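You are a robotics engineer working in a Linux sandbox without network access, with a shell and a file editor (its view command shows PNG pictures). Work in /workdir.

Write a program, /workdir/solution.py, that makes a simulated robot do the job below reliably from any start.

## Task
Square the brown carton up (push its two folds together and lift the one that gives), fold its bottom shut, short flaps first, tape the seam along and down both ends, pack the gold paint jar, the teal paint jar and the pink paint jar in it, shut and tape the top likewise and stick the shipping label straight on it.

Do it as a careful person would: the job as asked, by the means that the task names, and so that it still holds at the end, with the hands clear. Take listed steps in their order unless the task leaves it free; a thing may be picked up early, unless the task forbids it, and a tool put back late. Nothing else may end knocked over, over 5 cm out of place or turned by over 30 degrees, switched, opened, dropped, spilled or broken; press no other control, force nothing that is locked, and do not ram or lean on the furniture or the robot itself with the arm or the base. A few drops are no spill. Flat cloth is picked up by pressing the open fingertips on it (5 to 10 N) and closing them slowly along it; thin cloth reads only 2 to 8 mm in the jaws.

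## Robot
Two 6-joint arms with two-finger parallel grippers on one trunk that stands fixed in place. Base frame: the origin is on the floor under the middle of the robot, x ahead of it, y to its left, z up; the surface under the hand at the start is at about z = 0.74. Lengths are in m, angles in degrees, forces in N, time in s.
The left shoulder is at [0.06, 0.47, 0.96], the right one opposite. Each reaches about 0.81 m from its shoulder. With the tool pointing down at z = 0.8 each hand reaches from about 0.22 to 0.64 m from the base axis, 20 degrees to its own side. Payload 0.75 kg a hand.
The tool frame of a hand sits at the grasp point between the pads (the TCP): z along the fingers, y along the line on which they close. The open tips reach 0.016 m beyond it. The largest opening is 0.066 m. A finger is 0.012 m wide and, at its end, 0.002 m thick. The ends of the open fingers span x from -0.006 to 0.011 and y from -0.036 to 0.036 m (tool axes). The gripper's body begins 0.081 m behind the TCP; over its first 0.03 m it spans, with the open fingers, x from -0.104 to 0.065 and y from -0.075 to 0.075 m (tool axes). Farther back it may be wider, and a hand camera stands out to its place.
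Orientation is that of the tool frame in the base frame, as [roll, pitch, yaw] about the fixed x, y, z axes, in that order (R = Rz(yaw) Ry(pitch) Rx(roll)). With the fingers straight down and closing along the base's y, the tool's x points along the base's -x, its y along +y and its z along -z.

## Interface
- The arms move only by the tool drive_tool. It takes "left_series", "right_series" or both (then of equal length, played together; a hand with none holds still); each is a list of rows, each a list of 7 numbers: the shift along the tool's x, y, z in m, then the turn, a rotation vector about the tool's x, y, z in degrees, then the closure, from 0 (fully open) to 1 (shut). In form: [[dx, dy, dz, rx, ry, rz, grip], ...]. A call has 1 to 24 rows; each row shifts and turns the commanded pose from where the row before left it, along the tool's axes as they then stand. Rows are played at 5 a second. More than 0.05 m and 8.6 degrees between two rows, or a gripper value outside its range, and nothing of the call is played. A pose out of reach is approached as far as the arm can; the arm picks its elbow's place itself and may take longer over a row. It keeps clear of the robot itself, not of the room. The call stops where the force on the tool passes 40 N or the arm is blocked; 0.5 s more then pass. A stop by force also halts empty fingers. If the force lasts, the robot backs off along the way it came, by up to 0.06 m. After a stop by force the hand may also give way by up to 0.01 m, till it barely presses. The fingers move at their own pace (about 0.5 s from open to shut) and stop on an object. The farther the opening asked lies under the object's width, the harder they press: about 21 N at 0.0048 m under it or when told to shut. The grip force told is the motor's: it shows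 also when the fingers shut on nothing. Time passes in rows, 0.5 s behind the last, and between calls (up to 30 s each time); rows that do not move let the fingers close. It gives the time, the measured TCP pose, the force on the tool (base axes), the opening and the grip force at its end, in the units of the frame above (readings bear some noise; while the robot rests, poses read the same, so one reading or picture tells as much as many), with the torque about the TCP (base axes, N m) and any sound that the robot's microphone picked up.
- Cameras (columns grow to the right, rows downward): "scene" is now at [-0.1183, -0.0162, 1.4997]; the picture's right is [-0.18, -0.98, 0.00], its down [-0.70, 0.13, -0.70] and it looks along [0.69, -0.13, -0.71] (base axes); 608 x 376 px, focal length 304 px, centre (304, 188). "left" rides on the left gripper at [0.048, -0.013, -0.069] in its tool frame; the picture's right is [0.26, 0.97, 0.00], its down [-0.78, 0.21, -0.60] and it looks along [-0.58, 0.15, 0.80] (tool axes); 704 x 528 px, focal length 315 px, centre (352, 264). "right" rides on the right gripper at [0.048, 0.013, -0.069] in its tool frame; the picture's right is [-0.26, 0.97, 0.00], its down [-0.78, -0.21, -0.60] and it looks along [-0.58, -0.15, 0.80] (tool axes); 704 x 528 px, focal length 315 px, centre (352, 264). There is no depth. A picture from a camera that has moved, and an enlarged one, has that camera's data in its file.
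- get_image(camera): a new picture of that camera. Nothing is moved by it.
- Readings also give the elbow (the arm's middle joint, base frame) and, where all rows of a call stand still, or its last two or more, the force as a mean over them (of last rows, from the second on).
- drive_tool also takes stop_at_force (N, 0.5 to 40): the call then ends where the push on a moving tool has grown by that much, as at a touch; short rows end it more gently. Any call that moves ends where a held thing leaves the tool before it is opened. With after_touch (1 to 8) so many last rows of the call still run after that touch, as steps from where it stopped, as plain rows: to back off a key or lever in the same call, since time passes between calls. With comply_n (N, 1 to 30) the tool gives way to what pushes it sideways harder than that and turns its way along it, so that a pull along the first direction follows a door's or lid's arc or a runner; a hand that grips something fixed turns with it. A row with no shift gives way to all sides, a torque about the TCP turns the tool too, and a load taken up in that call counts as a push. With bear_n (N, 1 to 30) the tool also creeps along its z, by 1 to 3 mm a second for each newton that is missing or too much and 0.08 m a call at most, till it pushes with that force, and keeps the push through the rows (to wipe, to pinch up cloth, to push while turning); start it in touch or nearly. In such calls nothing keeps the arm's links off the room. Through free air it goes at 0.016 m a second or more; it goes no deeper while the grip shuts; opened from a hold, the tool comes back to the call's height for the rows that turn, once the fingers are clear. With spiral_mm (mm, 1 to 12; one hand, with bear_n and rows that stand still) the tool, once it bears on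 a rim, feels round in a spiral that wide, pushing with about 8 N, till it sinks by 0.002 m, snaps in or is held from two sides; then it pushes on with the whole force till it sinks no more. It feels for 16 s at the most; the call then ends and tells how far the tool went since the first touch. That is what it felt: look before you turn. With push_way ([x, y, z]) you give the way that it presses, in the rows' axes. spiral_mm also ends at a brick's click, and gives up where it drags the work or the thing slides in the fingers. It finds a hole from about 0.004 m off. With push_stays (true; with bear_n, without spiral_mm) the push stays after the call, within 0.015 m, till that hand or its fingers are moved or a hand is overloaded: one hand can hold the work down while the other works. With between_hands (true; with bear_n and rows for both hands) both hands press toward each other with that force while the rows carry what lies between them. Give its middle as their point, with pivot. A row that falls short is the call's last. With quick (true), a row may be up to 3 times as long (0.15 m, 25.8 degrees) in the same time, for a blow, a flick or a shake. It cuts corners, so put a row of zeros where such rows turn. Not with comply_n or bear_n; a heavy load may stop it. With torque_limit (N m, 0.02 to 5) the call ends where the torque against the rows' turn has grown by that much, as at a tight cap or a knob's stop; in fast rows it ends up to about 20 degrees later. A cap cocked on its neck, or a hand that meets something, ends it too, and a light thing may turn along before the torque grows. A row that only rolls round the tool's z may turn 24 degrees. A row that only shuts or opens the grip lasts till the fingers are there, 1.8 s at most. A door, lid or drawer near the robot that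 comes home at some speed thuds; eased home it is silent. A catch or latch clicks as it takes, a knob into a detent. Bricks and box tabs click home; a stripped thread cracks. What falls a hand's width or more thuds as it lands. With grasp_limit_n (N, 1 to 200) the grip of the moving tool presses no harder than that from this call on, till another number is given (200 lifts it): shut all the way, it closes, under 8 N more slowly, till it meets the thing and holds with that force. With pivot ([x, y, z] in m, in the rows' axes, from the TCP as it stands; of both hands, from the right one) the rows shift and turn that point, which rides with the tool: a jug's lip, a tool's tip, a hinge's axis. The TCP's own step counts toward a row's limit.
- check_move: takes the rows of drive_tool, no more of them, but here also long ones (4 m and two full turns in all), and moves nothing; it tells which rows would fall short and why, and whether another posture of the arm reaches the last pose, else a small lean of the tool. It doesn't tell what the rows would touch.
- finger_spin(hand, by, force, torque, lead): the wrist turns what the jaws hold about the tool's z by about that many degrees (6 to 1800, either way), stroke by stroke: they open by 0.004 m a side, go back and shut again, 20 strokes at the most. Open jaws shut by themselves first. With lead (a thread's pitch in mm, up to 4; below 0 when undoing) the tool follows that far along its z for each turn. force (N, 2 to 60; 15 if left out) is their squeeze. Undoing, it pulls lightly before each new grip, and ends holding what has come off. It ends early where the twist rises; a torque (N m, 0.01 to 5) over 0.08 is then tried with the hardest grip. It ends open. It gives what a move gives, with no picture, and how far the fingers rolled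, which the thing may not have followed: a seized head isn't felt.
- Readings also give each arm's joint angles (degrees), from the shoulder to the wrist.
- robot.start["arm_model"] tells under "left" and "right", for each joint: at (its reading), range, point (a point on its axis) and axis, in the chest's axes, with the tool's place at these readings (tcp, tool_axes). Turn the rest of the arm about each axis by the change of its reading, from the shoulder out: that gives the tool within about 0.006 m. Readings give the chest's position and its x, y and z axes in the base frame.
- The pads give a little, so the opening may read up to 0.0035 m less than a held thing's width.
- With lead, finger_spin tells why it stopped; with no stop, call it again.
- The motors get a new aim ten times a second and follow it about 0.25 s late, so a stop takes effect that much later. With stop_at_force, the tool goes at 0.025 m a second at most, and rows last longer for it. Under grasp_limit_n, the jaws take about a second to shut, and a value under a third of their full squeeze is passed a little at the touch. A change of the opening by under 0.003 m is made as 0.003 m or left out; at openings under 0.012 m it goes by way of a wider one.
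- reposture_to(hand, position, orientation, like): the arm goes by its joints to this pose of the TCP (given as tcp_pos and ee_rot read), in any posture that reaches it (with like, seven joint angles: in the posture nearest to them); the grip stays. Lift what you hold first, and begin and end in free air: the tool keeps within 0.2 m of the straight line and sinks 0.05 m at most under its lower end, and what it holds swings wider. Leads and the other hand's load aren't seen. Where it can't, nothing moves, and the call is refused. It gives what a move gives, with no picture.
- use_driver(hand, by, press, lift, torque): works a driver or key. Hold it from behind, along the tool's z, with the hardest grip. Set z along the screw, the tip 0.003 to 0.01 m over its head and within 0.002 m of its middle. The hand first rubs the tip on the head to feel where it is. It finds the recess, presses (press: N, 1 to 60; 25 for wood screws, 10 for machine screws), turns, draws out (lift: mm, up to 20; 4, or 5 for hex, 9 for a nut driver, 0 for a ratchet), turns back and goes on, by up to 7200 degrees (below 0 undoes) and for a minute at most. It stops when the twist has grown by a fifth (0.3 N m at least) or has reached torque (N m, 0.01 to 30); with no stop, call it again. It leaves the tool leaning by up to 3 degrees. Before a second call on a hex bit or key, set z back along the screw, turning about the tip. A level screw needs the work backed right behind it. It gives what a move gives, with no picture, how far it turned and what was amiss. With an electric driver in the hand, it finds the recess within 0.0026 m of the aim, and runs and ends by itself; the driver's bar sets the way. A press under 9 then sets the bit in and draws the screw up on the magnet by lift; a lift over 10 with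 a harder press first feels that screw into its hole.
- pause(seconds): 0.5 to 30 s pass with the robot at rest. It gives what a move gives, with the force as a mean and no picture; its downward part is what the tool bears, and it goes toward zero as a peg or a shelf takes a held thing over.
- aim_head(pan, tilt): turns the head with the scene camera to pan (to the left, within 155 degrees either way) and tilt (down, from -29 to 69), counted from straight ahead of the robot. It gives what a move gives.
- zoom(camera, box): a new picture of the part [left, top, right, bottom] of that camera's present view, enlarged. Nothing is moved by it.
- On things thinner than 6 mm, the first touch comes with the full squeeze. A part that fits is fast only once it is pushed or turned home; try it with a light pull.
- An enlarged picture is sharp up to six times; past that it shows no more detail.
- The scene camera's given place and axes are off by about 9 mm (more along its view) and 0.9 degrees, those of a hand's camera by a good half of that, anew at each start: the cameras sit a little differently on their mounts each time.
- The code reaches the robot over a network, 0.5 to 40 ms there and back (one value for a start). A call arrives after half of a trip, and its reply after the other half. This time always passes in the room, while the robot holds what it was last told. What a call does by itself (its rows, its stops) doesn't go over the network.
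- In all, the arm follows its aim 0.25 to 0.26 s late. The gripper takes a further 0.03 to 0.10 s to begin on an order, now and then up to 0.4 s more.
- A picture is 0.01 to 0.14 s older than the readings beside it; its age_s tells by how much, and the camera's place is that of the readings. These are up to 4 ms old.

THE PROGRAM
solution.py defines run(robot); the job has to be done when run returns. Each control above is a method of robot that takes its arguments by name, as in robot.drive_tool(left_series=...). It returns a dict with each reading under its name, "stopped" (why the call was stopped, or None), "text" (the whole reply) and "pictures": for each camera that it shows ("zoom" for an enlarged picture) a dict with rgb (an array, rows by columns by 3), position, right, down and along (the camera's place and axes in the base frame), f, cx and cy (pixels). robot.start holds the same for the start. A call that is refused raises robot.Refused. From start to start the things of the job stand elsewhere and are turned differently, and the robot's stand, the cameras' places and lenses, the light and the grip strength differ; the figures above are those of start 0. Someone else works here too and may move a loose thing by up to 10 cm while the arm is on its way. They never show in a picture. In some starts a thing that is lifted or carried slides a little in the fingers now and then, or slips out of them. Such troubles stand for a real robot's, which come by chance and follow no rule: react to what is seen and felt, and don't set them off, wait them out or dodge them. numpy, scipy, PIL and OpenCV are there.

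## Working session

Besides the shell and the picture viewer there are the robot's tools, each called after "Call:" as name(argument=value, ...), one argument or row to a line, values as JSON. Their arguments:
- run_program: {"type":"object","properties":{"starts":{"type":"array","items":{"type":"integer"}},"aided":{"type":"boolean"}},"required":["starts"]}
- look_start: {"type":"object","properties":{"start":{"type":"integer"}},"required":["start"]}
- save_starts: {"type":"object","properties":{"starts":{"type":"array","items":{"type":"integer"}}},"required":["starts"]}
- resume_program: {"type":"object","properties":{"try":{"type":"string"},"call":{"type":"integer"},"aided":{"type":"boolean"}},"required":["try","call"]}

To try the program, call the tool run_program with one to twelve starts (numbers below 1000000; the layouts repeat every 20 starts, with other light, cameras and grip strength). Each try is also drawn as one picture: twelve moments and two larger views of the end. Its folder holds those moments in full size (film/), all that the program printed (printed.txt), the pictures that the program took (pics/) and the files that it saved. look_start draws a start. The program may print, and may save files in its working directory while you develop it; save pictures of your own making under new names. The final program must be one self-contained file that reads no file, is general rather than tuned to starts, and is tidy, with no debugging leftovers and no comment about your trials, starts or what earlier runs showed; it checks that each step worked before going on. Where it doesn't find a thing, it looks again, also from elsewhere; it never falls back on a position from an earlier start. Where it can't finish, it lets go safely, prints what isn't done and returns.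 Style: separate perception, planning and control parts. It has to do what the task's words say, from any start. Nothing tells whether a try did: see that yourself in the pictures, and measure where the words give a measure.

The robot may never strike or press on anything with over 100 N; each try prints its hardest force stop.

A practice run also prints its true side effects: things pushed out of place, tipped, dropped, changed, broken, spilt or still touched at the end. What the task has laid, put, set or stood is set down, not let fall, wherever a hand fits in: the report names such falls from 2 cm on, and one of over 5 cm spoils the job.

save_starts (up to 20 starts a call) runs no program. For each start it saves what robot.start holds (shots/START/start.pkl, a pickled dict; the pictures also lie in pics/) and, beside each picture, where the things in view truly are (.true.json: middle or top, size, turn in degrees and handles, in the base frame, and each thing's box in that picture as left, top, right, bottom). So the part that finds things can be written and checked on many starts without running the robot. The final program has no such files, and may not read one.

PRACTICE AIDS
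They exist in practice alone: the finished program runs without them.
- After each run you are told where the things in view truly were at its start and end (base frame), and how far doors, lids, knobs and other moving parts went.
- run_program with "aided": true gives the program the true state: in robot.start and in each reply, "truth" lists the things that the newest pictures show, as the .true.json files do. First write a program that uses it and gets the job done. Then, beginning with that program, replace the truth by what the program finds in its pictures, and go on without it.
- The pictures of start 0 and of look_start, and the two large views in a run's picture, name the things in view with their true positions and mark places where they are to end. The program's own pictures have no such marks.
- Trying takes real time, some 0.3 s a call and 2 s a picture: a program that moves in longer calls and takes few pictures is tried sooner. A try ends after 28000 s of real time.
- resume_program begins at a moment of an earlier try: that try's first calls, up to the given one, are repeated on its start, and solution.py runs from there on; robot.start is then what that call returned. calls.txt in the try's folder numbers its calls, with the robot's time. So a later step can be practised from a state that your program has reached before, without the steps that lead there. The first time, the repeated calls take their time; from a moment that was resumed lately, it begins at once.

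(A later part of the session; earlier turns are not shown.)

```bash
cd /workdir && cat src/e_control.py src/z_dev.py; cat tools/b.sh tools/l.sh tools/st.py
```

```text
# =====================================================================================================
# Control
# =====================================================================================================

OPEN, SHUT = 0.0, 1.0
FULL_OPENING = 0.066
MOST_ROWS = 24
EASING = (0.015, 0.006, 0.002)


class Trouble(Exception):
    """A step did not work."""


def closure(opening):
    return 1 - opening / FULL_OPENING


def both(way):
    return {hand: way(hand) for hand in HANDS}


class Arm:
    """Turns wanted poses into rows. Each joint is led by its friction and its sag, so that it gets there."""

    def __init__(self, hand, pose, joints):
        self.hand, self.grip, self.trim = hand, OPEN, np.zeros(6)
        self.restart(pose, joints)

    def restart(self, pose, joints):
        self.want = self.sent = pose
        self.joints, self.way = joints_near(self.hand, pose, joints), np.zeros(6)

    def led(self):
        """What to ask for so that the tool comes to rest at the wanted pose."""
        out = norm((self.want @ (0, 0, -0.1) - shoulder(self.hand))[:2])
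        friction = vec(0.14, 0.12 + 2.1 * out, 0.46, 0.18, 0.25, 0.2)
        sag = vec(0, 3.35 * out - 0.27, 0.42, 0, 0, 0)
        return tool_at(self.hand, self.joints + self.way * friction - sag - self.trim)

    def row_to(self, pose, grip):
        joints = joints_near(self.hand, pose, self.joints)
        self.way = np.clip(self.way + wrap(joints - self.joints) / 0.15, -1, 1)
        self.want, self.joints, self.grip = pose, joints, grip
        step = self.sent.inverse() @ self.led()
        shift, rotation = step.p, turn_of(step.R)
        share = min(1, 0.049 / max(norm(shift), 1e-9), 8.5 / max(norm(rotation), 1e-9))
        self.sent = self.sent @ Pose(share * shift, turn(share * rotation))
        return [float(x) for x in (*(share * shift), *(share * rotation), grip)]

    def learn_trim(self, measured):
        joints = joints_near(self.hand, measured, self.joints)
        self.trim = np.clip(self.trim + 0.8 * wrap(joints - self.joints), -2.5, 2.5)
        self.joints = joints


class Arms:
    """Moves the hands through poses in the base frame."""

    def __init__(self, robot):
        self.robot, self.reading, self.sounds = robot, robot.start, []
        self.arms = both(lambda hand: Arm(hand, self.pose(hand), self.joints(hand)))

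    def call(self, name, **arguments):
        self.reading = getattr(self.robot, name)(**arguments)
        for line in self.reading["text"].splitlines():
            if line.startswith("heard:"):
                self.sounds += line[6:].replace(",", " ").split()

    def pose(self, hand):
        R = Rotation.from_euler("xyz", self.reading[hand + "_ee_rot"], degrees=True).as_matrix()
        return Pose(self.reading[hand + "_tcp_pos"], R)

    def joints(self, hand):
        return np.delete(self.reading[hand + "_joint angles"], 2)

    def tip(self, hand):
        return self.pose(hand) @ FINGERTIP

    def want(self, hand):
        return self.arms[hand].want

    def lag(self, hand):
        """What the hand is short of the wanted place; it grows with the push on what the hand touches."""
        return self.want(hand).p - self.pose(hand).p

    def force(self, hand):
        return vec(*self.reading[hand + "_ft_force"])

    def opening(self, hand):
        return self.reading[hand + "_width"]

    def play(self, rows, **arguments):
        """Plays rows of a pose and a closure for each hand that moves; a call that ends early is taken up again."""
        breaks = 0
        while rows:
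            series = {hand + "_series": [self.arms[hand].row_to(*row[hand]) for row in rows[:MOST_ROWS]] for hand in rows[0]}
            self.call("drive_tool", **series, **arguments)
            stopped, short = self.reading["stopped"], re.search("out of reach.*", self.reading["text"])
            for hand in rows[0]:
                arm = self.arms[hand]
                if stopped or short:
                    arm.restart(self.pose(hand), self.joints(hand))
                if short:
                    arm.sent = arm.led()
                arm.joints = joints_near(hand, arm.want, self.joints(hand))
            if stopped and "left the tool" not in stopped:
                raise Trouble("a hand met something")
            breaks += bool(short)
            if breaks > 3:
                raise Trouble("a hand could not reach its place")
            row = re.search(r"row (\d+)", stopped or (short[0] if short else ""))
            rows = rows[min(int(row[1]), max(len(rows) - 1, 1)) if row else MOST_ROWS:]

    def move(self, step=0.03, swing=6.0, **arguments):
        """left, right: a pose, a closure or a list of these; both lists are played together, entry by entry."""
        paths = {hand: arguments.pop(hand) for hand in HANDS if hand in arguments}
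        paths = {hand: path if isinstance(path, list) else [path] for hand, path in paths.items()}
        now = {hand: (self.want(hand), self.arms[hand].grip) for hand in paths}
        rows, last = [], max(map(len, paths.values())) - 1
        for index in range(last + 1):
            goal, count, size = {}, 1, 0
            for hand, path in paths.items():
                entry, (pose, grip) = path[min(index, len(path) - 1)], now[hand]
                goal[hand] = (entry, grip) if isinstance(entry, Pose) else (pose, entry)
                way = pose.inverse() @ goal[hand][0]
                shift, angle = norm(way.p), norm(turn_of(way.R))
                needed = max(shift / step, angle / swing, wrist_travel(hand, pose, goal[hand][0]) / 9)
                count, size = max(count, int(np.ceil(needed - 1e-6))), max(size, shift + 0.003 * angle)
            shares = [(k + 1) / count for k in range(count)]
            if index == last:
                shares[-1:] = [1 - left / size for left in EASING if left < 0.7 * size / count] + [1]
            rows += [{hand: (now[hand][0].toward(pose, share), grip) for hand, (pose, grip) in goal.items()}
                     for share in shares]
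            now = goal
        self.play(rows, **arguments)

    def glide(self, pace=1.0, **ways):
        """left, right: lists of joints, between which each joint turns evenly."""
        rows, now = [], {hand: self.arms[hand].joints for hand in ways}
        for leg in zip(*ways.values()):
            goal = dict(zip(ways, leg))
            count = max(rows_between(hand, now[hand], goal[hand], pace) for hand in ways)
            shares = [(k + 1) / count for k in range(count)]
            rows += [{hand: (tool_at(hand, now[hand] + share * (goal[hand] - now[hand])), self.arms[hand].grip)
                      for hand in ways} for share in shares]
            now = goal
        self.play(rows)

    def park(self, *hands):
        """Takes the hands up and out to the sides, and there brings the robot's own aim into step with ours."""
        hands = hands or HANDS
        for hand in hands:
            self.arms[hand].trim = np.zeros(6)
        self.glide(**{hand: way_out(hand, self.arms[hand].joints) for hand in hands})
        for hand in hands:
            pose, joints = self.want(hand), self.arms[hand].joints
            self.call("reposture_to", hand=hand, position=pose.p.tolist(), like=np.insert(joints, 2, 0).tolist(),
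                      orientation=Rotation.from_matrix(pose.R).as_euler("xyz", degrees=True).tolist())
            self.arms[hand].restart(pose, joints)

    def approach(self, grip, **paths):
        """From the sides to the first pose of each path, in a posture from which the rest can be played."""
        for hand in paths:
            self.arms[hand].grip = grip
        self.glide(**{hand: way_in(hand, path) for hand, path in paths.items()})

    def settle(self, *hands):
        """In free air: takes out what is left between the wanted and the read pose."""
        for _ in range(2):
            off = [hand for hand in hands if norm(self.lag(hand)) > 0.003]
            for hand in off:
                self.arms[hand].learn_trim(self.pose(hand))
            if off:
                self.move(**{hand: self.want(hand) for hand in off})

    def feel(self, reach, lag=0.0032, together=False, **ways):
        """Moves each hand on along its way till it is held back; if together, all go on till all are."""
        for _ in range(int(reach / 0.004) + 1):
            free = [hand for hand, way in ways.items() if self.lag(hand) @ way < lag]
            if not free:
                return
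            self.move(**{hand: self.want(hand).shifted(0.004 * ways[hand]) for hand in (ways if together else free)})
        raise Trouble("a hand felt nothing where it should")

# ---------------- development harness (not part of the final program) ----------------
import pickle, os, sys, time, traceback, dataclasses
np.set_printoptions(precision=4, suppress=True, linewidth=250)
_LOG = open('log.txt', 'w')
def log(*a): print(*a, file=_LOG, flush=True)
def mm(v): return '[' + ' '.join(str(int(round(x * 1000))) for x in np.ravel(v)) + ']'
def ii(v): return '[' + ' '.join(str(int(round(x))) for x in np.ravel(v)) + ']'
def true_carton(T, top=False):
    """pose in the program's convention, skew, flap angles"""
    T = {n[13:]: t for n, t in T.items() if n.startswith('brown carton') and 'inside' not in n}
    if len(T) < 4: return None
    th = [t['now'] if n != 'back wall' else 180 - t['now'] for n, t in T.items() if n.endswith('wall')]; th = th[0] if th else 90
    s = .15 * vec(-cos(th), sin(th), 0); n = vec(sin(th), cos(th), 0); h = .00175
    mid = {'front': -s / 2 - (0, h, 0), 'back': s / 2 + (0, h, 0), 'left': vec(.11, 0, 0) + h * n, 'right': vec(-.11, 0, 0) - h * n}; a = []; b = []
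    for name, t in T.items():
        w = name.split()
        if not w: a.append(mid['front']); b.append(t['centre'])
        elif w[-1] == 'wall': a.append(mid[w[0]]); b.append(t['centre'])
        elif w[-1] == 'flap': a.append(mid[w[0]] + vec(0, 0, (.048 if w[0] in ('front', 'back') else .044) * (1 if w[1] == 'top' else -1))); b.append(t['pivot'])
    a, b = np.array(a), np.array(b); R = Rotation.align_vectors(b - b.mean(0), a - a.mean(0))[0].as_matrix()
    K = Pose(b.mean(0) - R @ a.mean(0), R @ np.diag((-1, -1, 1) if top else (-1, 1, -1)))
    return K, (th - 90 if top else 90 - th), {''.join(w[0] for w in n.split()): t['now'] for n, t in T.items() if n.endswith('flap')}
def heading_roll(K):
    heading = atan(K.R[1, 0], K.R[0, 0]) + 90; z = rz(-heading) @ K.R[:, 2]
    return wrap(heading), wrap(atan(z[0], z[2]) + 90) - 90, np.degrees(np.arcsin(K.R[2, 0]))
class Spy:
    def __init__(s, robot):
        s._r = robot; s.start = robot.start; s.Refused = robot.Refused; s.n = 0; s.T = {}; s.fresh = {}; s.job = None; s.hist = {}; s.cT = {}; s.upd(robot.start); s.last = ''
    def upd(s, r):
        if r.get('truth'): s.fresh = {t['name']: t for t in r['truth']}; s.T.update(s.fresh); s.hist[s.n] = s.fresh
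        if true_carton(s.fresh): s.cT = s.fresh
    def top(s): return not s.job.carton.is_tube
    def carton(s):
        t = true_carton(s.fresh, s.top())
        if not t: return ''
        K, skew, fl = t
        return f"C{mm(K.p)} hrt{ii(heading_roll(K))} sk{skew:.0f} " + ' '.join(f'{k}={v:.0f}' for k, v in sorted(fl.items()) if abs(v) > 2.5)
    def where(s):
        f = sys._getframe(2); out = []
        while f:
            if isinstance(f.f_locals.get('self'), Job) and f.f_code.co_name not in ('attempt', '<lambda>', '<genexpr>'): out.append(f'{f.f_code.co_name}:{f.f_lineno}')
            f = f.f_back
        return out[0] if out else ''
    def __getattr__(s, name):
        def f(**kw):
            try: r = getattr(s._r, name)(**kw)
            except s.Refused as e: s.n += 1; log(f'#{s.n} !! REFUSED', name, e); raise
            s.n += 1; s.upd(r); line = f"#{s.n} {s.where()}"
            if name == 'drive_tool':
                for h in HANDS:
                    if h + '_series' in kw:
                        p = np.array(r[h + '_tcp_pos']); w = s.job.arms.want(h); R = Rotation.from_euler('xyz', r[h + '_ee_rot'], degrees=True).as_matrix(); rot = turn_of(R @ w.R.T)
                        line += f" |{h[0]} p{mm(p)} e{mm(p - w.p)}" + (f" r{ii(rot)}" if norm(rot) > 2.5 else '') + f" F{ii(r[h + '_ft_force'])} w{r[h + '_width'] * 1000:.1f}"
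                c = s.carton()
                log(line, '|| ' + c if c != s.last else '', s.extra()); s.last = c
            elif name in ('zoom', 'get_image'): log(line, name, kw.get('camera'))
            extra = [l for l in r['text'].split('\n') if 'heard' in l or 'out of reach' in l or 'would meet' in l]
            if r.get('stopped') or extra: log(f'#{s.n} !!', r.get('stopped') or '', ' '.join(extra)[:260])
            return r
        return f
    def roller(s):
        g = s.fresh.get('red tape gun')
        if not g or g['centre'][2] < .8 or not g.get('handles'): return None
        Gm = s.job.arms.pose('right') @ WORKING_GRIP.inverse(); I = Gm.inverse(); a, b = I @ g['centre'], I @ g['handles'][0]; e = a - b
        R = ry(atan(-e[2], e[0])) @ rz(atan(e[1], norm(e[::2])) - 10); return Gm @ Pose((a + b) / 2 - R @ (-.188, .042, 0), R)
    def extra(s):
        G = s.roller() if s.job.arms.opening('right') > .015 and s.where().startswith(('roll', 'lay_tape')) else None
        if G:
            G = s.job.carton.rim.inverse() @ G if not (t := true_carton(s.fresh, s.top())) else (t[0] @ Pose((0, 0, .048))).inverse() @ G; n = G.R[:, 0]
            return f"roller{mm(G.p)} lean{atan(n[0], -n[2]):.0f} side{atan(n[1], norm(n[::2])):.0f}"
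        if 'label' in s.where() and (t := s.fresh.get('shipping label')):
            K = true_carton(s.cT, True); rel = K and norm((K[0].inverse() @ t['centre'])[:2]) < .15
            return f"label{mm(K[0].inverse() @ t['centre']) + 'rel' if rel else mm(t['centre'])} yaw{wrap(t['yaw'] + 90 - (K[0].yaw if rel else 0), 180):.0f} tilt{t['tilt']} z{mm(t['foot_top_z'])}"
        if 'jar' in s.where() and (t := true_carton(s.fresh, s.top())) and s.top():
            return ' '.join(f"{c}{mm(t[0].inverse() @ j['centre'])}t{j['tilt']}" for c in JARS if (j := s.fresh.get(c + ' paint jar')) and norm((t[0].inverse() @ j['centre'])[:2]) < .12)
        return ''
def encode(o):
    if isinstance(o, Pose): return ('@Pose', o.p, o.R)
    if isinstance(o, Carton): return ('@Carton', dataclasses.astuple(o))
    if isinstance(o, (View, Arm, Arms, Eyes)): return ('@' + type(o).__name__, encode({k: (None if k == 'hsv' else v) for k, v in vars(o).items() if k not in ('robot', 'reading')}))
    if isinstance(o, dict): return {k: encode(v) for k, v in o.items()}
    if isinstance(o, list): return [encode(v) for v in o]
    return o
def decode(o):
    if isinstance(o, tuple) and o and isinstance(o[0], str) and o[0][0] == '@':
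        if o[0] == '@Pose': return Pose(*o[1:])
        if o[0] == '@Carton': return Carton(*o[1])
        x = object.__new__(globals()[o[0][1:]]); vars(x).update(decode(o[1])); return x
    if isinstance(o, dict): return {k: decode(v) for k, v in o.items()}
    if isinstance(o, list): return [decode(v) for v in o]
    return o
def spied(name, after):
    old = getattr(Job, name)
    def new(job, *a, **k):
        r = old(job, *a, **k); after(job, job.arms.robot, r, *a); return r
    setattr(Job, name, new)
def _carton(job, spy, r, *a):
    t = true_carton(spy.cT, spy.top()); c = job.carton
    log('>> saw carton', mm((c.x, c.y)), f'h{c.heading:.1f} roll{c.roll:.0f} sk{c.skew:.1f}', *(('ERR', mm(c.p - t[0].p), f'h{wrap(c.heading - heading_roll(t[0])[0]):.1f} sk{c.skew - t[1]:.1f}') if t else ()))
def _jar(job, spy, r, colour):
    t = spy.fresh.get(colour + ' paint jar'); log('>> saw', colour, mm(r[:2]), *(('ERR', mm((r - t['centre'])[:2]), 'tilt', t['tilt']) if t else ()))
def _gun(job, spy, r):
    t = spy.fresh.get('red tape gun'); G = t and Pose(t['centre'], rz(t['yaw'])) @ Pose((.1415, -.0505, 0))
    log('>> saw gun', mm(r.p[:2]), f'{r.yaw:.0f}', *(('ERR at grip', mm(G.inverse() @ (r @ TAKING_GRIP.p) - TAKING_GRIP.p), f'{r.yaw - G.yaw:.1f}') if t else ()))
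def _label(job, spy, r):
    t = spy.fresh.get('shipping label'); log('>> saw label', mm(r.p[:2]), f'{r.yaw:.0f}', *(('ERR', mm(r.p - t['centre']), f"{wrap(r.yaw - t['yaw'] - 90, 180):.1f}") if t else ()))
for _n, _f in (('see_carton', _carton), ('see_jar', _jar), ('see_gun', _gun), ('see_label', _label)): spied(_n, _f)
_SEEN = []; _SPY = []; _find_carton = find_carton
def find_carton(view, guess, *a):
    r = _find_carton(view, guess, *a)
    if _SPY: _SEEN.append(dict(view=encode(view), guess=encode(guess), found=encode(r), T=_SPY[0].cT, n=_SPY[0].n))
    return r
def _plan(name):
    old = globals()[name]
    def new(*a, **k):
        t = time.time(); r = old(*a, **k)
        f = lambda x: f'C{mm((x.x, x.y))}h{x.heading:.0f}' if isinstance(x, Carton) else np.round(x, 3).tolist() if isinstance(x, (float, np.ndarray)) else x
        log('>>', name, *map(f, r if isinstance(r, tuple) else [r]), f'strain {_STRAIN[0]:.2f} ({time.time() - t:.0f}s)'); return r
    globals()[name] = new
_STRAIN = [0]; _easiest = easiest
def easiest(strain, *a):
    x = _easiest(strain, *a); _STRAIN[0] = strain(x); return x
for _n in [n for n in globals() if n.startswith('plan_')]: _plan(_n)
def run(robot):
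    spy = Spy(robot); job = spy.job = Job(spy); first = 0; t0 = time.time(); _SPY[:] = [spy]
    if RESUME:
        d = pickle.load(open(RESUME, 'rb')); vars(job).update(decode(d['job'])); spy.n = d['n']; first = d['index']; spy.T = {**d['T'], **spy.T}; spy.cT = spy.cT or d['T']
        job.arms.robot = job.eyes.robot = spy; job.arms.reading = robot.start
    steps = job.steps()
    global print
    print = lambda *a, **k: __builtins__['print'](*a, **k) if k else (log('>> SAYS', *a), sys.stdout.write(' '.join(map(str, a)) + '\n'))
    try:
        for index in range(first, min(len(steps), STOP + 1) + 1):
            pickle.dump(dict(job=encode(vars(job)), n=spy.n, index=index, T=spy.T), open(f'st_{index}.pkl', 'wb'))
            if index == min(len(steps), STOP + 1): log(f'=== {index} END (after call {spy.n}, t={job.arms.reading["time_s"]}, real {time.time() - t0:.0f})'); break
            log(f'=== {index} {steps[index][0]} (after call {spy.n}, t={job.arms.reading["time_s"]}, real {time.time() - t0:.0f})')
            if not job.attempt(*steps[index]): log('=== GAVE UP'); break
    except Exception: log('=== CRASH', traceback.format_exc()); sys.stdout.write(traceback.format_exc()[-600:])
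    pickle.dump(spy.hist, open('truth.pkl', 'wb')); pickle.dump(_SEEN, open('seen.pkl', 'wb'))
    if BLIND_END: robot.aim_head(pan=0, tilt=-29); robot.get_image(camera='scene')
#!/bin/bash
# b.sh STOP [RESUME run-dir index] : development build ; b.sh final : the clean program
cd /workdir
for f in a_geom b_things c_percept d_plan e_control f_job; do cat src/$f.py; [ $f != f_job ] && echo && echo; done > solution.py
if [ "$1" != final ]; then
  R=None; [ -n "$2" ] && R="'/workdir/$(ls -d runs/$2* | head -1)/st_$3.pkl'" && grep "^=== $3 " $(ls -d runs/$2* | head -1)/log.txt
  echo "STOP, RESUME, BLIND_END = ${1:-99}, $R, ${BLIND:-True}; ATTEMPTS = ${ATT:-3}" >> solution.py; cat src/z_dev.py >> solution.py; [ -f dev/patch.py ] && cat dev/patch.py >> solution.py
fi
python3 -m py_compile solution.py
#!/bin/bash
# l.sh run [step regexp] [grep] : condensed log
cd /workdir; R=$(ls -d runs/$1* | head -1)
awk -v s="^=== (${2:-[0-9]+}) " '/^===/{on=($0~s)||/END|GAVE|CRASH/} on' $R/log.txt | grep -vE "zoom|get_image" | grep -E "${3:-.}" | sed -E 's/ +$//; s/ +/ /g; s/ w(66.0|65.5|0.0)//g' | cut -c1-${W:-230}
"""load a saved job state offline: job, T = state('087', 6)"""
import glob,pickle,sys,time,os
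os.makedirs('/tmp/st',exist_ok=True); _cwd=os.getcwd(); os.chdir('/tmp/st')
for f in ('a_geom','b_things','c_percept','d_plan','e_control','f_job','z_dev'): exec(compile(open(f'/workdir/src/{f}.py').read(),f,'exec'))
os.chdir(_cwd)
def rundir(run): return sorted(glob.glob(f'/workdir/runs/{run}*'))[0]
def state(run,index):
    d=pickle.load(open(f'{rundir(run)}/st_{index}.pkl','rb')); job=object.__new__(Job); vars(job).update(decode(d['job'])); return job,d['T']
def pics(run,kind='zoom'):
    import json
    out=[]
    for f in sorted(glob.glob(f'{rundir(run)}/pics/*_{kind}.png')):
        j=json.load(open(f[:-4]+'.json')); j['rgb']=cv2.imread(f)[...,::-1].copy(); j['file']=f; out.append(j)
    return out
r2=lambda x:round(float(x),2)
```

```bash
cd /workdir && cat src/f_job.py
```

```text
# =====================================================================================================
# The job
# =====================================================================================================

ATTEMPTS = 3


def seen(thing, name):
    if thing is None:
        raise Trouble(f"the {name} is not to be seen")
    return thing


def require(condition, complaint):
    if not condition:
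        raise Trouble(complaint)


class Job:
    """Each step begins and ends with the arms parked, looks before it acts and checks what came of it."""

    def __init__(self, robot):
        self.arms, self.eyes = Arms(robot), Eyes(robot)
        self.carton = Carton(0.35, -0.1, roll=LYING, skew=FLAT_SKEW)
        self.jars, self.packed = {}, []
        self.gun = self.gun_home = self.label = self.overview = self.bend = None
        self.furniture, self.table_edge, self.along = [], 0.0, 0.0

    def steps(self):
        return [("look over the table", self.survey),
                *((f"move the {colour} jar aside", self.clear_jar, colour) for colour in JARS),
                ("slide the flat carton within reach", self.slide_flat),
                ("open the carton", self.open_carton),
                ("stand the carton up", self.stand_up),
                ("square the carton", self.set_square),
                ("fold the bottom's short flaps", self.fold_shorts),
                ("shut and tape the bottom", self.shut_and_tape),
                ("tip the carton on its side", self.tip_over),
                ("stand the carton on its bottom", self.stand_up),
                *((f"pack the {colour} jar", self.pack_jar, colour) for colour in JARS),
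                ("set the carton for taping", self.set_square),
                ("fold the top's short flaps", self.fold_shorts),
                ("shut and tape the top", self.shut_and_tape),
                ("stick the label on", self.stick_label)]

    # ----- looking ------------------------------------------------------------------------------------

    def room(self, *more):
        jars = [part for colour, jar in self.jars.items() if colour not in self.packed for part in placed(jar, JAR)]
        shape = self.furniture + placed(self.label, FEEDER) + placed(self.gun, GUN) + jars + list(more)
        return Room(shape, self.table_edge)

    def see_carton(self):
        found = self.eyes.find(lambda view: find_carton(view, self.carton), 0.27, self.carton.p)
        self.carton = seen(found, "carton")
        return self.carton

    def carton_stayed(self):
        """With the hands over it."""
        view = self.eyes.close_up(self.carton.p, 0.27)
        now, _ = fit_carton(view, view.evidence("brown"), self.carton)
        require(norm(now.p - self.carton.p) < 0.015 and abs(now.heading - self.carton.heading) < 6, "the carton was moved")

    def see_jar(self, colour):
        near = self.jars[colour].p if colour in self.jars else None
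        self.jars[colour] = seen(self.eyes.find(lambda view: find_jar(view, colour), 0.16, near), f"{colour} jar")
        return self.jars[colour].p

    def see_gun(self):
        self.gun = seen(self.eyes.find(find_gun, 0.25, self.gun and self.gun.p), "tape gun")
        return self.gun

    def see_label(self):
        found = self.eyes.find(lambda view: find_label(view, FEEDER_TOP), 0.14, self.label and self.label.p)
        self.label = seen(found, "label")
        return self.label

    def survey(self):
        self.arms.park()
        ahead = self.eyes.calibrate()
        self.overview = self.eyes.wide(30, 55)
        self.table_edge = find_table_edge(ahead)
        leaflet = find_leaflet(ahead)
        self.furniture = cloths(self.overview) + (placed(leaflet, LEAFLET_BULK) if leaflet else [])
        for colour in JARS:
            if (jar := find_jar(ahead, colour)) is not None:
                self.jars[colour] = jar
        self.label, self.gun = find_label(ahead, FEEDER_TOP), find_gun(ahead)
        self.see_label()
        self.gun_home = self.see_gun()

    # ----- the jars -----------------------------------------------------------------------------------

    def take_jar(self, colour, grip, later):
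        """Takes the jar by its lid; grip gives the hand's pose at a height above it."""
        self.arms.approach(OPEN, left=[grip(0.1), grip(0), *later])
        self.arms.move(left=grip(0.04))
        self.arms.settle("left")
        jar = find_jar(self.eyes.from_hand("left"), colour)
        require(jar is not None and norm(jar.p - self.jars[colour].p) < 0.03, "the jar was moved")
        self.arms.move(left=[grip(0), SHUT, SHUT], step=0.015)
        self.holds_jar()

    def holds_jar(self):
        require(abs(self.arms.opening("left") - 0.045) < 0.007, "the jar is not in the hand")

    def clear_jar(self, colour):
        foot = self.see_jar(colour)
        if foot[1] > 0.3:
            return
        spot = seen(plan_parking(self.room(), lambda point: bare_table(self.overview, point), foot), "free place for a jar")
        tilt = tilt_for("left", foot, spot)

        def grip(place, up):
            return jar_grip(place, bearing("left", place), tilt, up)

        self.take_jar(colour, lambda up: grip(foot, up), [grip(spot, 0)])
        self.arms.move(left=[grip(foot, 0.085), grip(spot, 0.085), grip(spot, 0.02)])
        self.holds_jar()
        self.jars[colour] = Pose(spot)
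        self.arms.move(left=[grip(spot, -0.003), OPEN, OPEN, grip(spot, 0.05)], step=0.01)
        self.arms.park("left")

    def pack_jar(self, colour):
        carton, foot, berth = self.see_carton(), self.see_jar(colour), BERTHS[len(self.packed)]
        entry, end = berth[:2]
        azimuth = plan_jar_azimuth(self.room(), carton, berth, foot)

        def grip(up):
            return jar_grip(foot, azimuth, berth[3], up)

        way = [grip(0.19), in_berth(carton, berth, entry, 0.19)]
        self.take_jar(colour, grip, way)
        self.arms.move(left=way)
        self.arms.settle("left")
        self.holds_jar()
        self.carton_stayed()
        self.arms.move(left=in_berth(carton, berth, entry, 0.035), step=0.02)
        self.arms.move(left=[in_berth(carton, berth, spot, 0.011) for spot in (entry, end)], step=0.006)
        self.arms.move(left=[in_berth(carton, berth, end, -0.002), closure(0.058)], step=0.004)
        self.arms.move(left=[in_berth(carton, berth, spot, up) for spot, up in ((end, 0.036), (entry, 0.056), (entry, 0.16))],
                       step=0.015)
        self.packed.append(colour)
        self.arms.park("left")

    # ----- squaring the carton up ---------------------------------------------------------------------

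    def clamp_folds(self, floor, tilts):
        """Puts the shut fingers against both folds. Gives, for each hand, the carton's floor as that hand feels it."""
        arms = self.arms

        def beside(z, floors):
            return both(lambda hand: beside_fold(floors[hand], hand, 0.018, z[hand] if isinstance(z, dict) else z, tilts[hand]))

        floors = both(lambda hand: floor)
        arms.approach(SHUT, **both(lambda hand: [beside(z, floors)[hand] for z in (0.07, 0)]))
        self.carton_stayed()
        arms.move(**beside(0.022, floors))
        arms.settle(*HANDS)
        arms.move(**beside(0.012, floors))
        arms.feel(0.035, left=-UP, right=-UP)
        floors = both(lambda hand: floor.shifted(0, 0, arms.tip(hand)[2] - TABLE))
        arms.move(**beside({"left": 0.0005, "right": 0.0065}, floors), step=0.005)
        arms.feel(0.04, together=True, **both(lambda hand: -SIDE[hand] * floor.R[:, 1]))
        return both(lambda hand: floors[hand] @ Pose(
            (0, (floor.inverse() @ arms.tip(hand))[1] - fold_y(hand) - SIDE[hand] * 0.0013, 0)))

    def slide_flat(self):
        flat, room = self.see_carton(), self.room()
        goal, self.along = plan_opening(room, flat)
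        if goal is flat:
            return
        tilts, along = plan_sliding(room, flat, goal)
        self.clamp_folds(flat.floor @ Pose((along, 0, 0)), tilts)
        held = both(lambda hand: flat.floor.inverse() @ self.arms.want(hand).shifted(0, 0, 0.001))
        self.carton = goal
        self.arms.move(**both(lambda hand: [step.floor @ held[hand] for step in turning(flat, goal)]), step=0.012, swing=3)
        self.arms.move(**both(lambda hand: [goal.floor @ held[hand].shifted(0, SIDE[hand] * 0.02, up) for up in (0, 0.04)]))
        self.arms.park()

    def prise(self, floor, height, force):
        """Pushes the right fold at that height and lifts it. Gives the height and the push with which it gave, or None."""
        arms, z, push = self.arms, height, 0.01

        def span():
            return norm(arms.tip("left") - arms.tip("right"))

        for _ in range(4):
            arms.move(right=[on_arc(floor, 0, y, z=z + up) for y, up in ((-0.012, 0.004), (-0.012, 0), (0.006, 0))], step=0.005)
            miss = (floor.inverse() @ arms.tip("right"))[2] - height
            if abs(miss) < 0.0005:
                break
            z -= 0.7 * miss
        while True:
            arms.move(right=on_arc(floor, 0, push, z=z + 0.015), step=0.004)
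            missing = force + arms.force("right") @ floor.R[:, 1]
            if missing < 2 or push > 0.04:
                break
            push += np.clip(missing / 2000, 0.002, 0.006)
        flat = span()
        arms.move(right=[on_arc(floor, 14, push - 0.001, z=z), on_arc(floor, 23, push - 0.006, z=z)], step=0.008)
        if flat - span() > 0.003:
            return z, push
        arms.move(right=[on_arc(floor, 14, push - 0.006, z=z), on_arc(floor, 4, 0.004, z=z)], step=0.008)
        return None

    def open_carton(self):
        arms, flat = self.arms, self.see_carton()
        floors = self.clamp_folds(flat.floor @ Pose((self.along, 0, 0)), FOLD_TILT)
        arms.move(left=beside_fold(floors["left"], "left", 0, -0.0005))
        tries = (self.prise(floors["right"], height, force) for height, force in
                 ((0.007, 22), (0.0083, 22), (0.0058, 22), (0.0075, 28), (0.009, 28), (0.006, 28)))
        z, push = seen(next(filter(None, tries), None), "fold that gives")

        def right(*points):
            return [on_arc(floors["right"], *point, z=z) for point in points]

        def left(*points):
            return [raising(floors["left"], *point) for point in points]

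        arms.move(right=right((32, push / 2), (45, 0.007), (58, 0.005, 0.002), (66, 0.003, 0.003), (80, 0.002, 0.003)), step=0.008)
        arms.move(left=left((80, 0.015), (80, 0.035), (80, 0.06)), step=0.006)
        arms.move(left=left((92, 0.06), (104, 0.06), (115, 0.06), (104, 0.045), (92, 0.02), (80, 0)),
                  right=right(*((angle, 0.002, 0.004) for angle in (92, 104, 115, 104, 92, 80))), step=0.008)
        arms.move(right=right((66, 0.002, 0.003), (58, 0, 0.002), (50, -0.004), (50, -0.03)), step=0.008)
        arms.move(left=beside_fold(floors["left"], "left", 0.025, 0.02))
        arms.park()
        self.carton = flat.skewed(LEANING_SKEW)
        require(abs(self.see_carton().skew) < 50, "the carton fell flat again")

    def stand_up(self):
        arms, lying = self.arms, self.see_carton()
        standing, slant = plan_standing(self.room(), lying)
        way_to, way_round = standing_up(lying, standing, slant)
        arms.approach(OPEN, left=way_to + way_round)
        arms.move(left=way_to[1])
        arms.settle("left")
        self.carton_stayed()
        arms.move(left=[way_to[2], SHUT, SHUT], step=0.01)
        arms.move(left=way_round, step=0.012, swing=5)
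        arms.feel(0.05, left=-UP)
        arms.move(left=[OPEN, OPEN, arms.want("left").shifted(0, 0, 0.055)], step=0.012)
        arms.park("left")
        self.carton = standing
        self.see_carton()

    def set_square(self):
        """Holds the standing carton by its short flaps, bends out what skew it has and carries it to where it is taped."""
        arms, carton, room = self.arms, self.see_carton(), self.room()
        goal = plan_taping(room, carton.but(skew=0.0) if carton.may_shear else carton)
        way = turning(carton, goal, 4)
        if carton.may_shear and abs(carton.skew) > 4:
            self.bend = OVERBENT_SKEW if self.bend is None else self.bend - carton.skew / 1.35
            overbent = plan_overbending(room, carton, self.bend)
            way = turning(carton, overbent) + turning(overbent, goal)

        def held(hand):
            return [by_short_flap(step, hand, 10).shifted(0, 0, 0.004) for step in way] + [by_short_flap(goal, hand, 7)]

        arms.approach(OPEN, **both(lambda hand: [by_short_flap(carton, hand, 7, 0.06, 10), *held(hand)]))
        arms.move(**both(lambda hand: by_short_flap(carton, hand, 7, 0.045, 10)))
        arms.settle(*HANDS)
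        self.carton_stayed()
        arms.move(**both(lambda hand: [by_short_flap(carton, hand, 7, 0, 10), SHUT, SHUT]), step=0.01)
        arms.move(**both(held), step=0.012, swing=4)
        arms.move(**both(lambda hand: [OPEN, OPEN, by_short_flap(goal, hand, 7, 0.06, 10)]), step=0.012)
        arms.park()
        self.carton = goal
        require(abs(self.see_carton().skew) < 5.5, "the carton is not square")

    def tip_over(self):
        """A quarter turn between the open fingertips."""
        arms, first = self.arms, self.see_carton()
        last, slopes = plan_hug(self.room(), first)
        gaps = both(lambda hand: 0.0)

        def hugging(*points):
            return both(lambda hand: [hug(carton, hand, slopes[hand], gaps[hand] + gap, lift) for carton, gap, lift in points])

        way = [(step, -0.004, 0.022) for step in turning(first, last)]
        arms.approach(OPEN, **hugging((first, 0.04, 0.08), *way))
        arms.move(**hugging((first, 0.04, 0), (first, 0.018, 0)))
        arms.settle(*HANDS)
        self.carton_stayed()
        inward = both(lambda hand: SIDE[hand] * first.pose.R[:, 0])
        arms.feel(0.04, together=True, **inward)
        gaps = both(lambda hand: (hugging((first, 0, 0))[hand][0].p - arms.want(hand).p) @ inward[hand])
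        arms.move(**hugging((first, -0.004, 0)))
        arms.move(**hugging(*way, (last, -0.004, 0.008)), step=0.02, swing=7, between_hands=True, bear_n=12)
        arms.move(**hugging((last, 0.05, 0.008)), step=0.008)
        arms.move(**hugging((last, 0.06, 0.1)))
        arms.park()
        self.carton = last
        self.see_carton()

    # ----- shutting and taping ------------------------------------------------------------------------

    def fold_shorts(self):
        """Pushes both short flaps in, then breaks their creases by pinching each against its wall."""
        arms, carton = self.arms, self.see_carton()

        def pushing(*points):
            return both(lambda hand: [push_short(carton, hand, *point) for point in points])

        def pinching(*points):
            return both(lambda hand: [astride(carton, hand, *point) if isinstance(point, tuple) else point for point in points])

        arms.approach(closure(PUSHING_GAP), **pushing((-15, 0.06), (115,)))
        arms.move(**pushing((-15, 0.04)))
        arms.settle(*HANDS)
        self.carton_stayed()
        arms.move(**pushing(*((angle,) for angle in (-15, 0, 15, 30, 45, 60, 75, 90, 103, 116, 90, 60)), (45, 0.03)), step=0.008)
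        self.carton = carton.but(flaps=(60, 0))
        arms.move(**pinching((-0.02, 0.065), OPEN, (-0.01, 0.055)), step=0.015)
        arms.move(**pinching((-0.012, 0.01), (-0.016, -0.025), closure(0.04), (-0.008, -0.025), closure(0.025), (-0.004, -0.025),
                             SHUT, SHUT), step=0.008)
        pinched = all(0.004 < arms.opening(hand) < 0.011 for hand in HANDS)
        arms.move(**pinching(closure(0.03), (-0.01, -0.025), OPEN, (-0.016, -0.025), (-0.016, 0.09)), step=0.008)
        arms.park()
        self.carton = carton.but(flaps=SHORTS_IN)
        require(pinched, "a short flap was not pinched")

    def fold_longs(self, carton):
        """Both hands fold the long flaps down; the left one then holds both, its jaws astride the seam."""
        arms = self.arms

        def left(angle):
            return push_long(carton, "left", angle).shifted(carton.rim.R @ (0, -0.008 * cos(angle), -0.005 * sin(angle)))

        arms.approach(SHUT, **both(lambda hand: [push_long(carton, hand, -30, 0.07, 0.03), push_long(carton, hand, 90)]))
        arms.move(**both(lambda hand: push_long(carton, hand, -24, 0.055)))
        arms.settle(*HANDS)
        self.carton_stayed()
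        angles = range(0, 91, 15)
        arms.move(left=[*map(left, angles), push_long(carton, "left", 90, up=-0.008)],
                  right=[*(push_long(carton, "right", angle) for angle in angles), push_long(carton, "right", 90, up=-0.012)],
                  step=0.006)
        arms.move(left=[closure(0.02), on_seam(carton, 0.018, -0.004), closure(0.04), on_seam(carton, 0.008, -0.004),
                        closure(0.05), on_seam(carton, 0, -0.004), on_seam(carton, 0, -0.013)], step=0.006)
        arms.move(right=[push_long(carton, "right", *point) for point in ((90, None, 0.01), (30, 0.07, 0.03), (0, 0.1, 0.06))])
        arms.park("right")

    def take_gun(self):
        arms = self.arms
        down, rise, spin = gun_pickup(self.see_gun())
        arms.approach(OPEN, right=[down[0].shifted(0, 0, 0.04), *down, *rise])
        arms.move(right=down[0].toward(down[1], 0.15))
        arms.settle("right")
        arms.move(right=[down[1], SHUT, SHUT], step=0.015)
        arms.move(right=rise, step=0.015)
        arms.move(right=spin, step=0.025, swing=7)
        self.holds_gun()

    def holds_gun(self):
        require(0.017 < self.arms.opening("right") < 0.028, "the tape gun is not in the hand")

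    def return_gun(self):
        arms = self.arms
        down, rise, spin = gun_pickup(self.gun_home)
        way = spin[::-1] + [rise[-1], down[1].shifted(0, 0, 0.07)]
        arms.glide(right=[posture_for("right", way + [down[1]])])
        arms.move(right=way[1:], step=0.025, swing=7)
        arms.move(right=down[1].shifted(0, 0, 0.002), step=0.008)
        arms.move(right=[OPEN, OPEN, down[0], down[0].shifted(0, 0, 0.05)], step=0.015)
        self.gun = self.gun_home

    def lay_tape(self, carton):
        arms = self.arms

        def roll(*points, step=0.005):
            """Tells whether the tape was heard to come off the roll."""
            heard = len(arms.sounds)
            arms.move(right=[roller_at(carton, *point) @ WORKING_GRIP for point in points], step=step, swing=3)
            return "rip" in arms.sounds[heard:]

        arms.glide(right=[posture_for("right", [roller_at(carton, *point) @ WORKING_GRIP for point in TAPE_ROUTE])])
        arms.settle("right")
        roll((0.15, -0.025, -25), step=0.02)
        along = next((u for u in (0.125, 0.116, 0.11, 0.104, 0.098, 0.092, 0.086) if roll((u, -0.025, -25))), None)
        require(along is not None, "the tape did not stick to the far wall")
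        roll((along, 0.008, -25))
        roll((0.125, 0.01, -25), (0.125, 0.035, -20), (0.112, 0.035, -5), (0.108, 0.035, 8), step=0.01)
        roll((0.106, 0.025, 8), (0.106, -0.004, 8), (0.045, -0.004, 8))
        arms.move(left=[arms.want("left").shifted(0, 0, 0.03), SHUT, beside_seam(carton, -0.04, 0.08, 0.04),
                        beside_seam(carton, 0, 0.08, 0.025)], step=0.015)
        roll((-0.03, -0.004, 8))
        arms.move(left=[beside_seam(carton, 0, 0.05, z) for z in (0.02, -0.01)], step=0.006)
        roll((-0.095, -0.004, 8))
        roll((-0.1, 0.025, 8), (-0.12, 0.028, 25), (-0.138, 0.025, 50), (-0.135, 0.015, 68), (-0.125, -0.004, 68), step=0.008)
        presses = [(u, z, lean, (lean - 70) * 0.002) for u, z, lean in
                   ((-0.105, 0, 70), (-0.095, 0.006, 72), (-0.085, 0.012, 74), (-0.075, 0.018, 76), (-0.068, 0.022, 77))]
        press = next(filter(roll, presses), presses[-1])
        roll((press[0], press[1] - 0.02, *press[2:]))
        roll((-0.13, 0, 68), (-0.15, 0.04, 40), (-0.16, 0.06, 15), step=0.01)
        roll((-0.1, 0.1, 0), (0.06, 0.12, -10), step=0.02)
        arms.move(left=beside_seam(carton, 0, 0.06, 0.03))

    def shut_and_tape(self):
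        carton = self.see_carton()
        self.fold_longs(carton)
        self.carton = carton = carton.but(flaps=FLAPS_SHUT)
        self.take_gun()
        self.lay_tape(carton)
        self.arms.park("left")
        self.return_gun()
        self.arms.park("right")
        carton = self.see_carton()
        if carton.is_tube:
            self.carton = lying_after(carton)

    # ----- the label ----------------------------------------------------------------------------------

    def take_label(self, label, tilt, azimuth):
        """Feels for the feeder's top and front, then pinches the end that juts out. Gives what the arm's reading is off by."""
        arms, off = self.arms, np.zeros(3)

        def grip(**offsets):
            return label_grip(label.shifted(off), tilt, azimuth=azimuth, **offsets)

        arms.approach(SHUT, left=[grip(along=0.03, up=0.06), grip(), grip(along=-0.11, up=0.05)])
        arms.move(left=grip(along=0.03, up=0.025))
        arms.settle("left")
        arms.feel(0.055, left=-UP)
        off += UP * (arms.tip("left")[2] - FEEDER_TOP - 0.007)
        arms.move(left=[grip(along=0.03, up=0.015), grip(along=-0.045, up=0.015), closure(0.035), grip(along=-0.045)], step=0.015)
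        arms.settle("left")
        arms.move(left=grip(along=0.004), step=0.008)
        arms.feel(0.045, left=label.R[:, 0])
        off += label.R[:, 0] * ((arms.pose("left").p - grip().p) @ label.R[:, 0] - 0.0195)
        arms.move(left=[grip(along=0.003), SHUT, SHUT], step=0.008)
        arms.move(left=[grip(along=-back, up=up) for back, up in
                        ((0, 0.008), (0.01, 0.015), (0.03, 0.02), (0.06, 0.03), (0.11, 0.05))], step=0.005)
        arms.move(left=grip(along=-0.11, up=0.11))
        return off

    def stick_label(self):
        arms, carton, label = self.arms, self.see_carton(), self.see_label()
        (tilt, azimuth), _ = plan_label(Room(self.furniture + [carton.shape.reshape(-1, 3)], self.table_edge), label)
        place = label_place(carton)
        held = place @ Pose(self.take_label(label, tilt, azimuth) @ label.R)

        def grip(lean, **offsets):
            return label_grip(held, lean, azimuth=azimuth, **offsets)

        laying = [grip(20 - 80 * up, along=along, up=up) for along, up in
                  ((0.018, 0.1), (0.017, 0.06), (0.015, 0.05), (0.011, 0.04), (0.007, 0.028), (0.004, 0.015), (0.003, 0.008))]
        arms.glide(left=[posture_for("left", laying)])
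        arms.settle("left")
        arms.move(left=laying[1:], step=0.005)
        far_half = placed(place @ Pose((0.03, 0, 0)), [LABEL[0] * 0.4])
        require(filled(self.eyes.close_up(place.p, 0.14), "card", far_half) < 0.5, "the label is not in the hand")
        arms.approach(SHUT, right=[on_label(place, 0.035, 0, 0.05)])
        arms.move(right=on_label(place, 0.035, 0, 0.015))
        arms.move(right=on_label(place, 0.035, 0, -0.006), step=0.005)
        arms.move(left=[closure(0.012), grip(20, along=-0.012, up=0.01), grip(20, along=-0.04, up=0.014)], step=0.005)
        arms.move(left=grip(20, along=-0.08, up=0.05))
        arms.park("left")
        for spot in ((0, 0), (-0.04, 0)):
            arms.move(right=[arms.want("right").shifted(0, 0, 0.02), on_label(place, *spot, 0.014), on_label(place, *spot, -0.006)], step=0.008)
        arms.move(right=arms.want("right").shifted(0, 0, 0.04))
        arms.park("right")
        stuck = find_label(self.eyes.close_up(place.p, 0.14), place.p[2], (place.yaw,), place.p)
        require(stuck is not None and abs(wrap(stuck.yaw - place.yaw, 180)) < 10, "the label is not straight on the carton")

    # ----- the whole ----------------------------------------------------------------------------------

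    def let_go(self):
        self.arms.move(left=[OPEN, OPEN], right=[OPEN, OPEN])
        self.arms.move(**both(lambda hand: self.arms.want(hand) @ Pose((0, 0, -0.04))))
        self.arms.park()

    def attempt(self, name, step, *arguments):
        for _ in range(ATTEMPTS):
            try:
                step(*arguments)
                return True
            except Trouble as trouble:
                print(f"Trying to {name}: {trouble}.")
                self.let_go()
        return False


def run(robot):
    job = Job(robot)
    steps = job.steps()
    while steps and job.attempt(*steps[0]):
        del steps[0]
    print("Not done: " + ", ".join(name for name, *_ in steps) + "." if steps else "The carton is packed, taped and labelled.")
```

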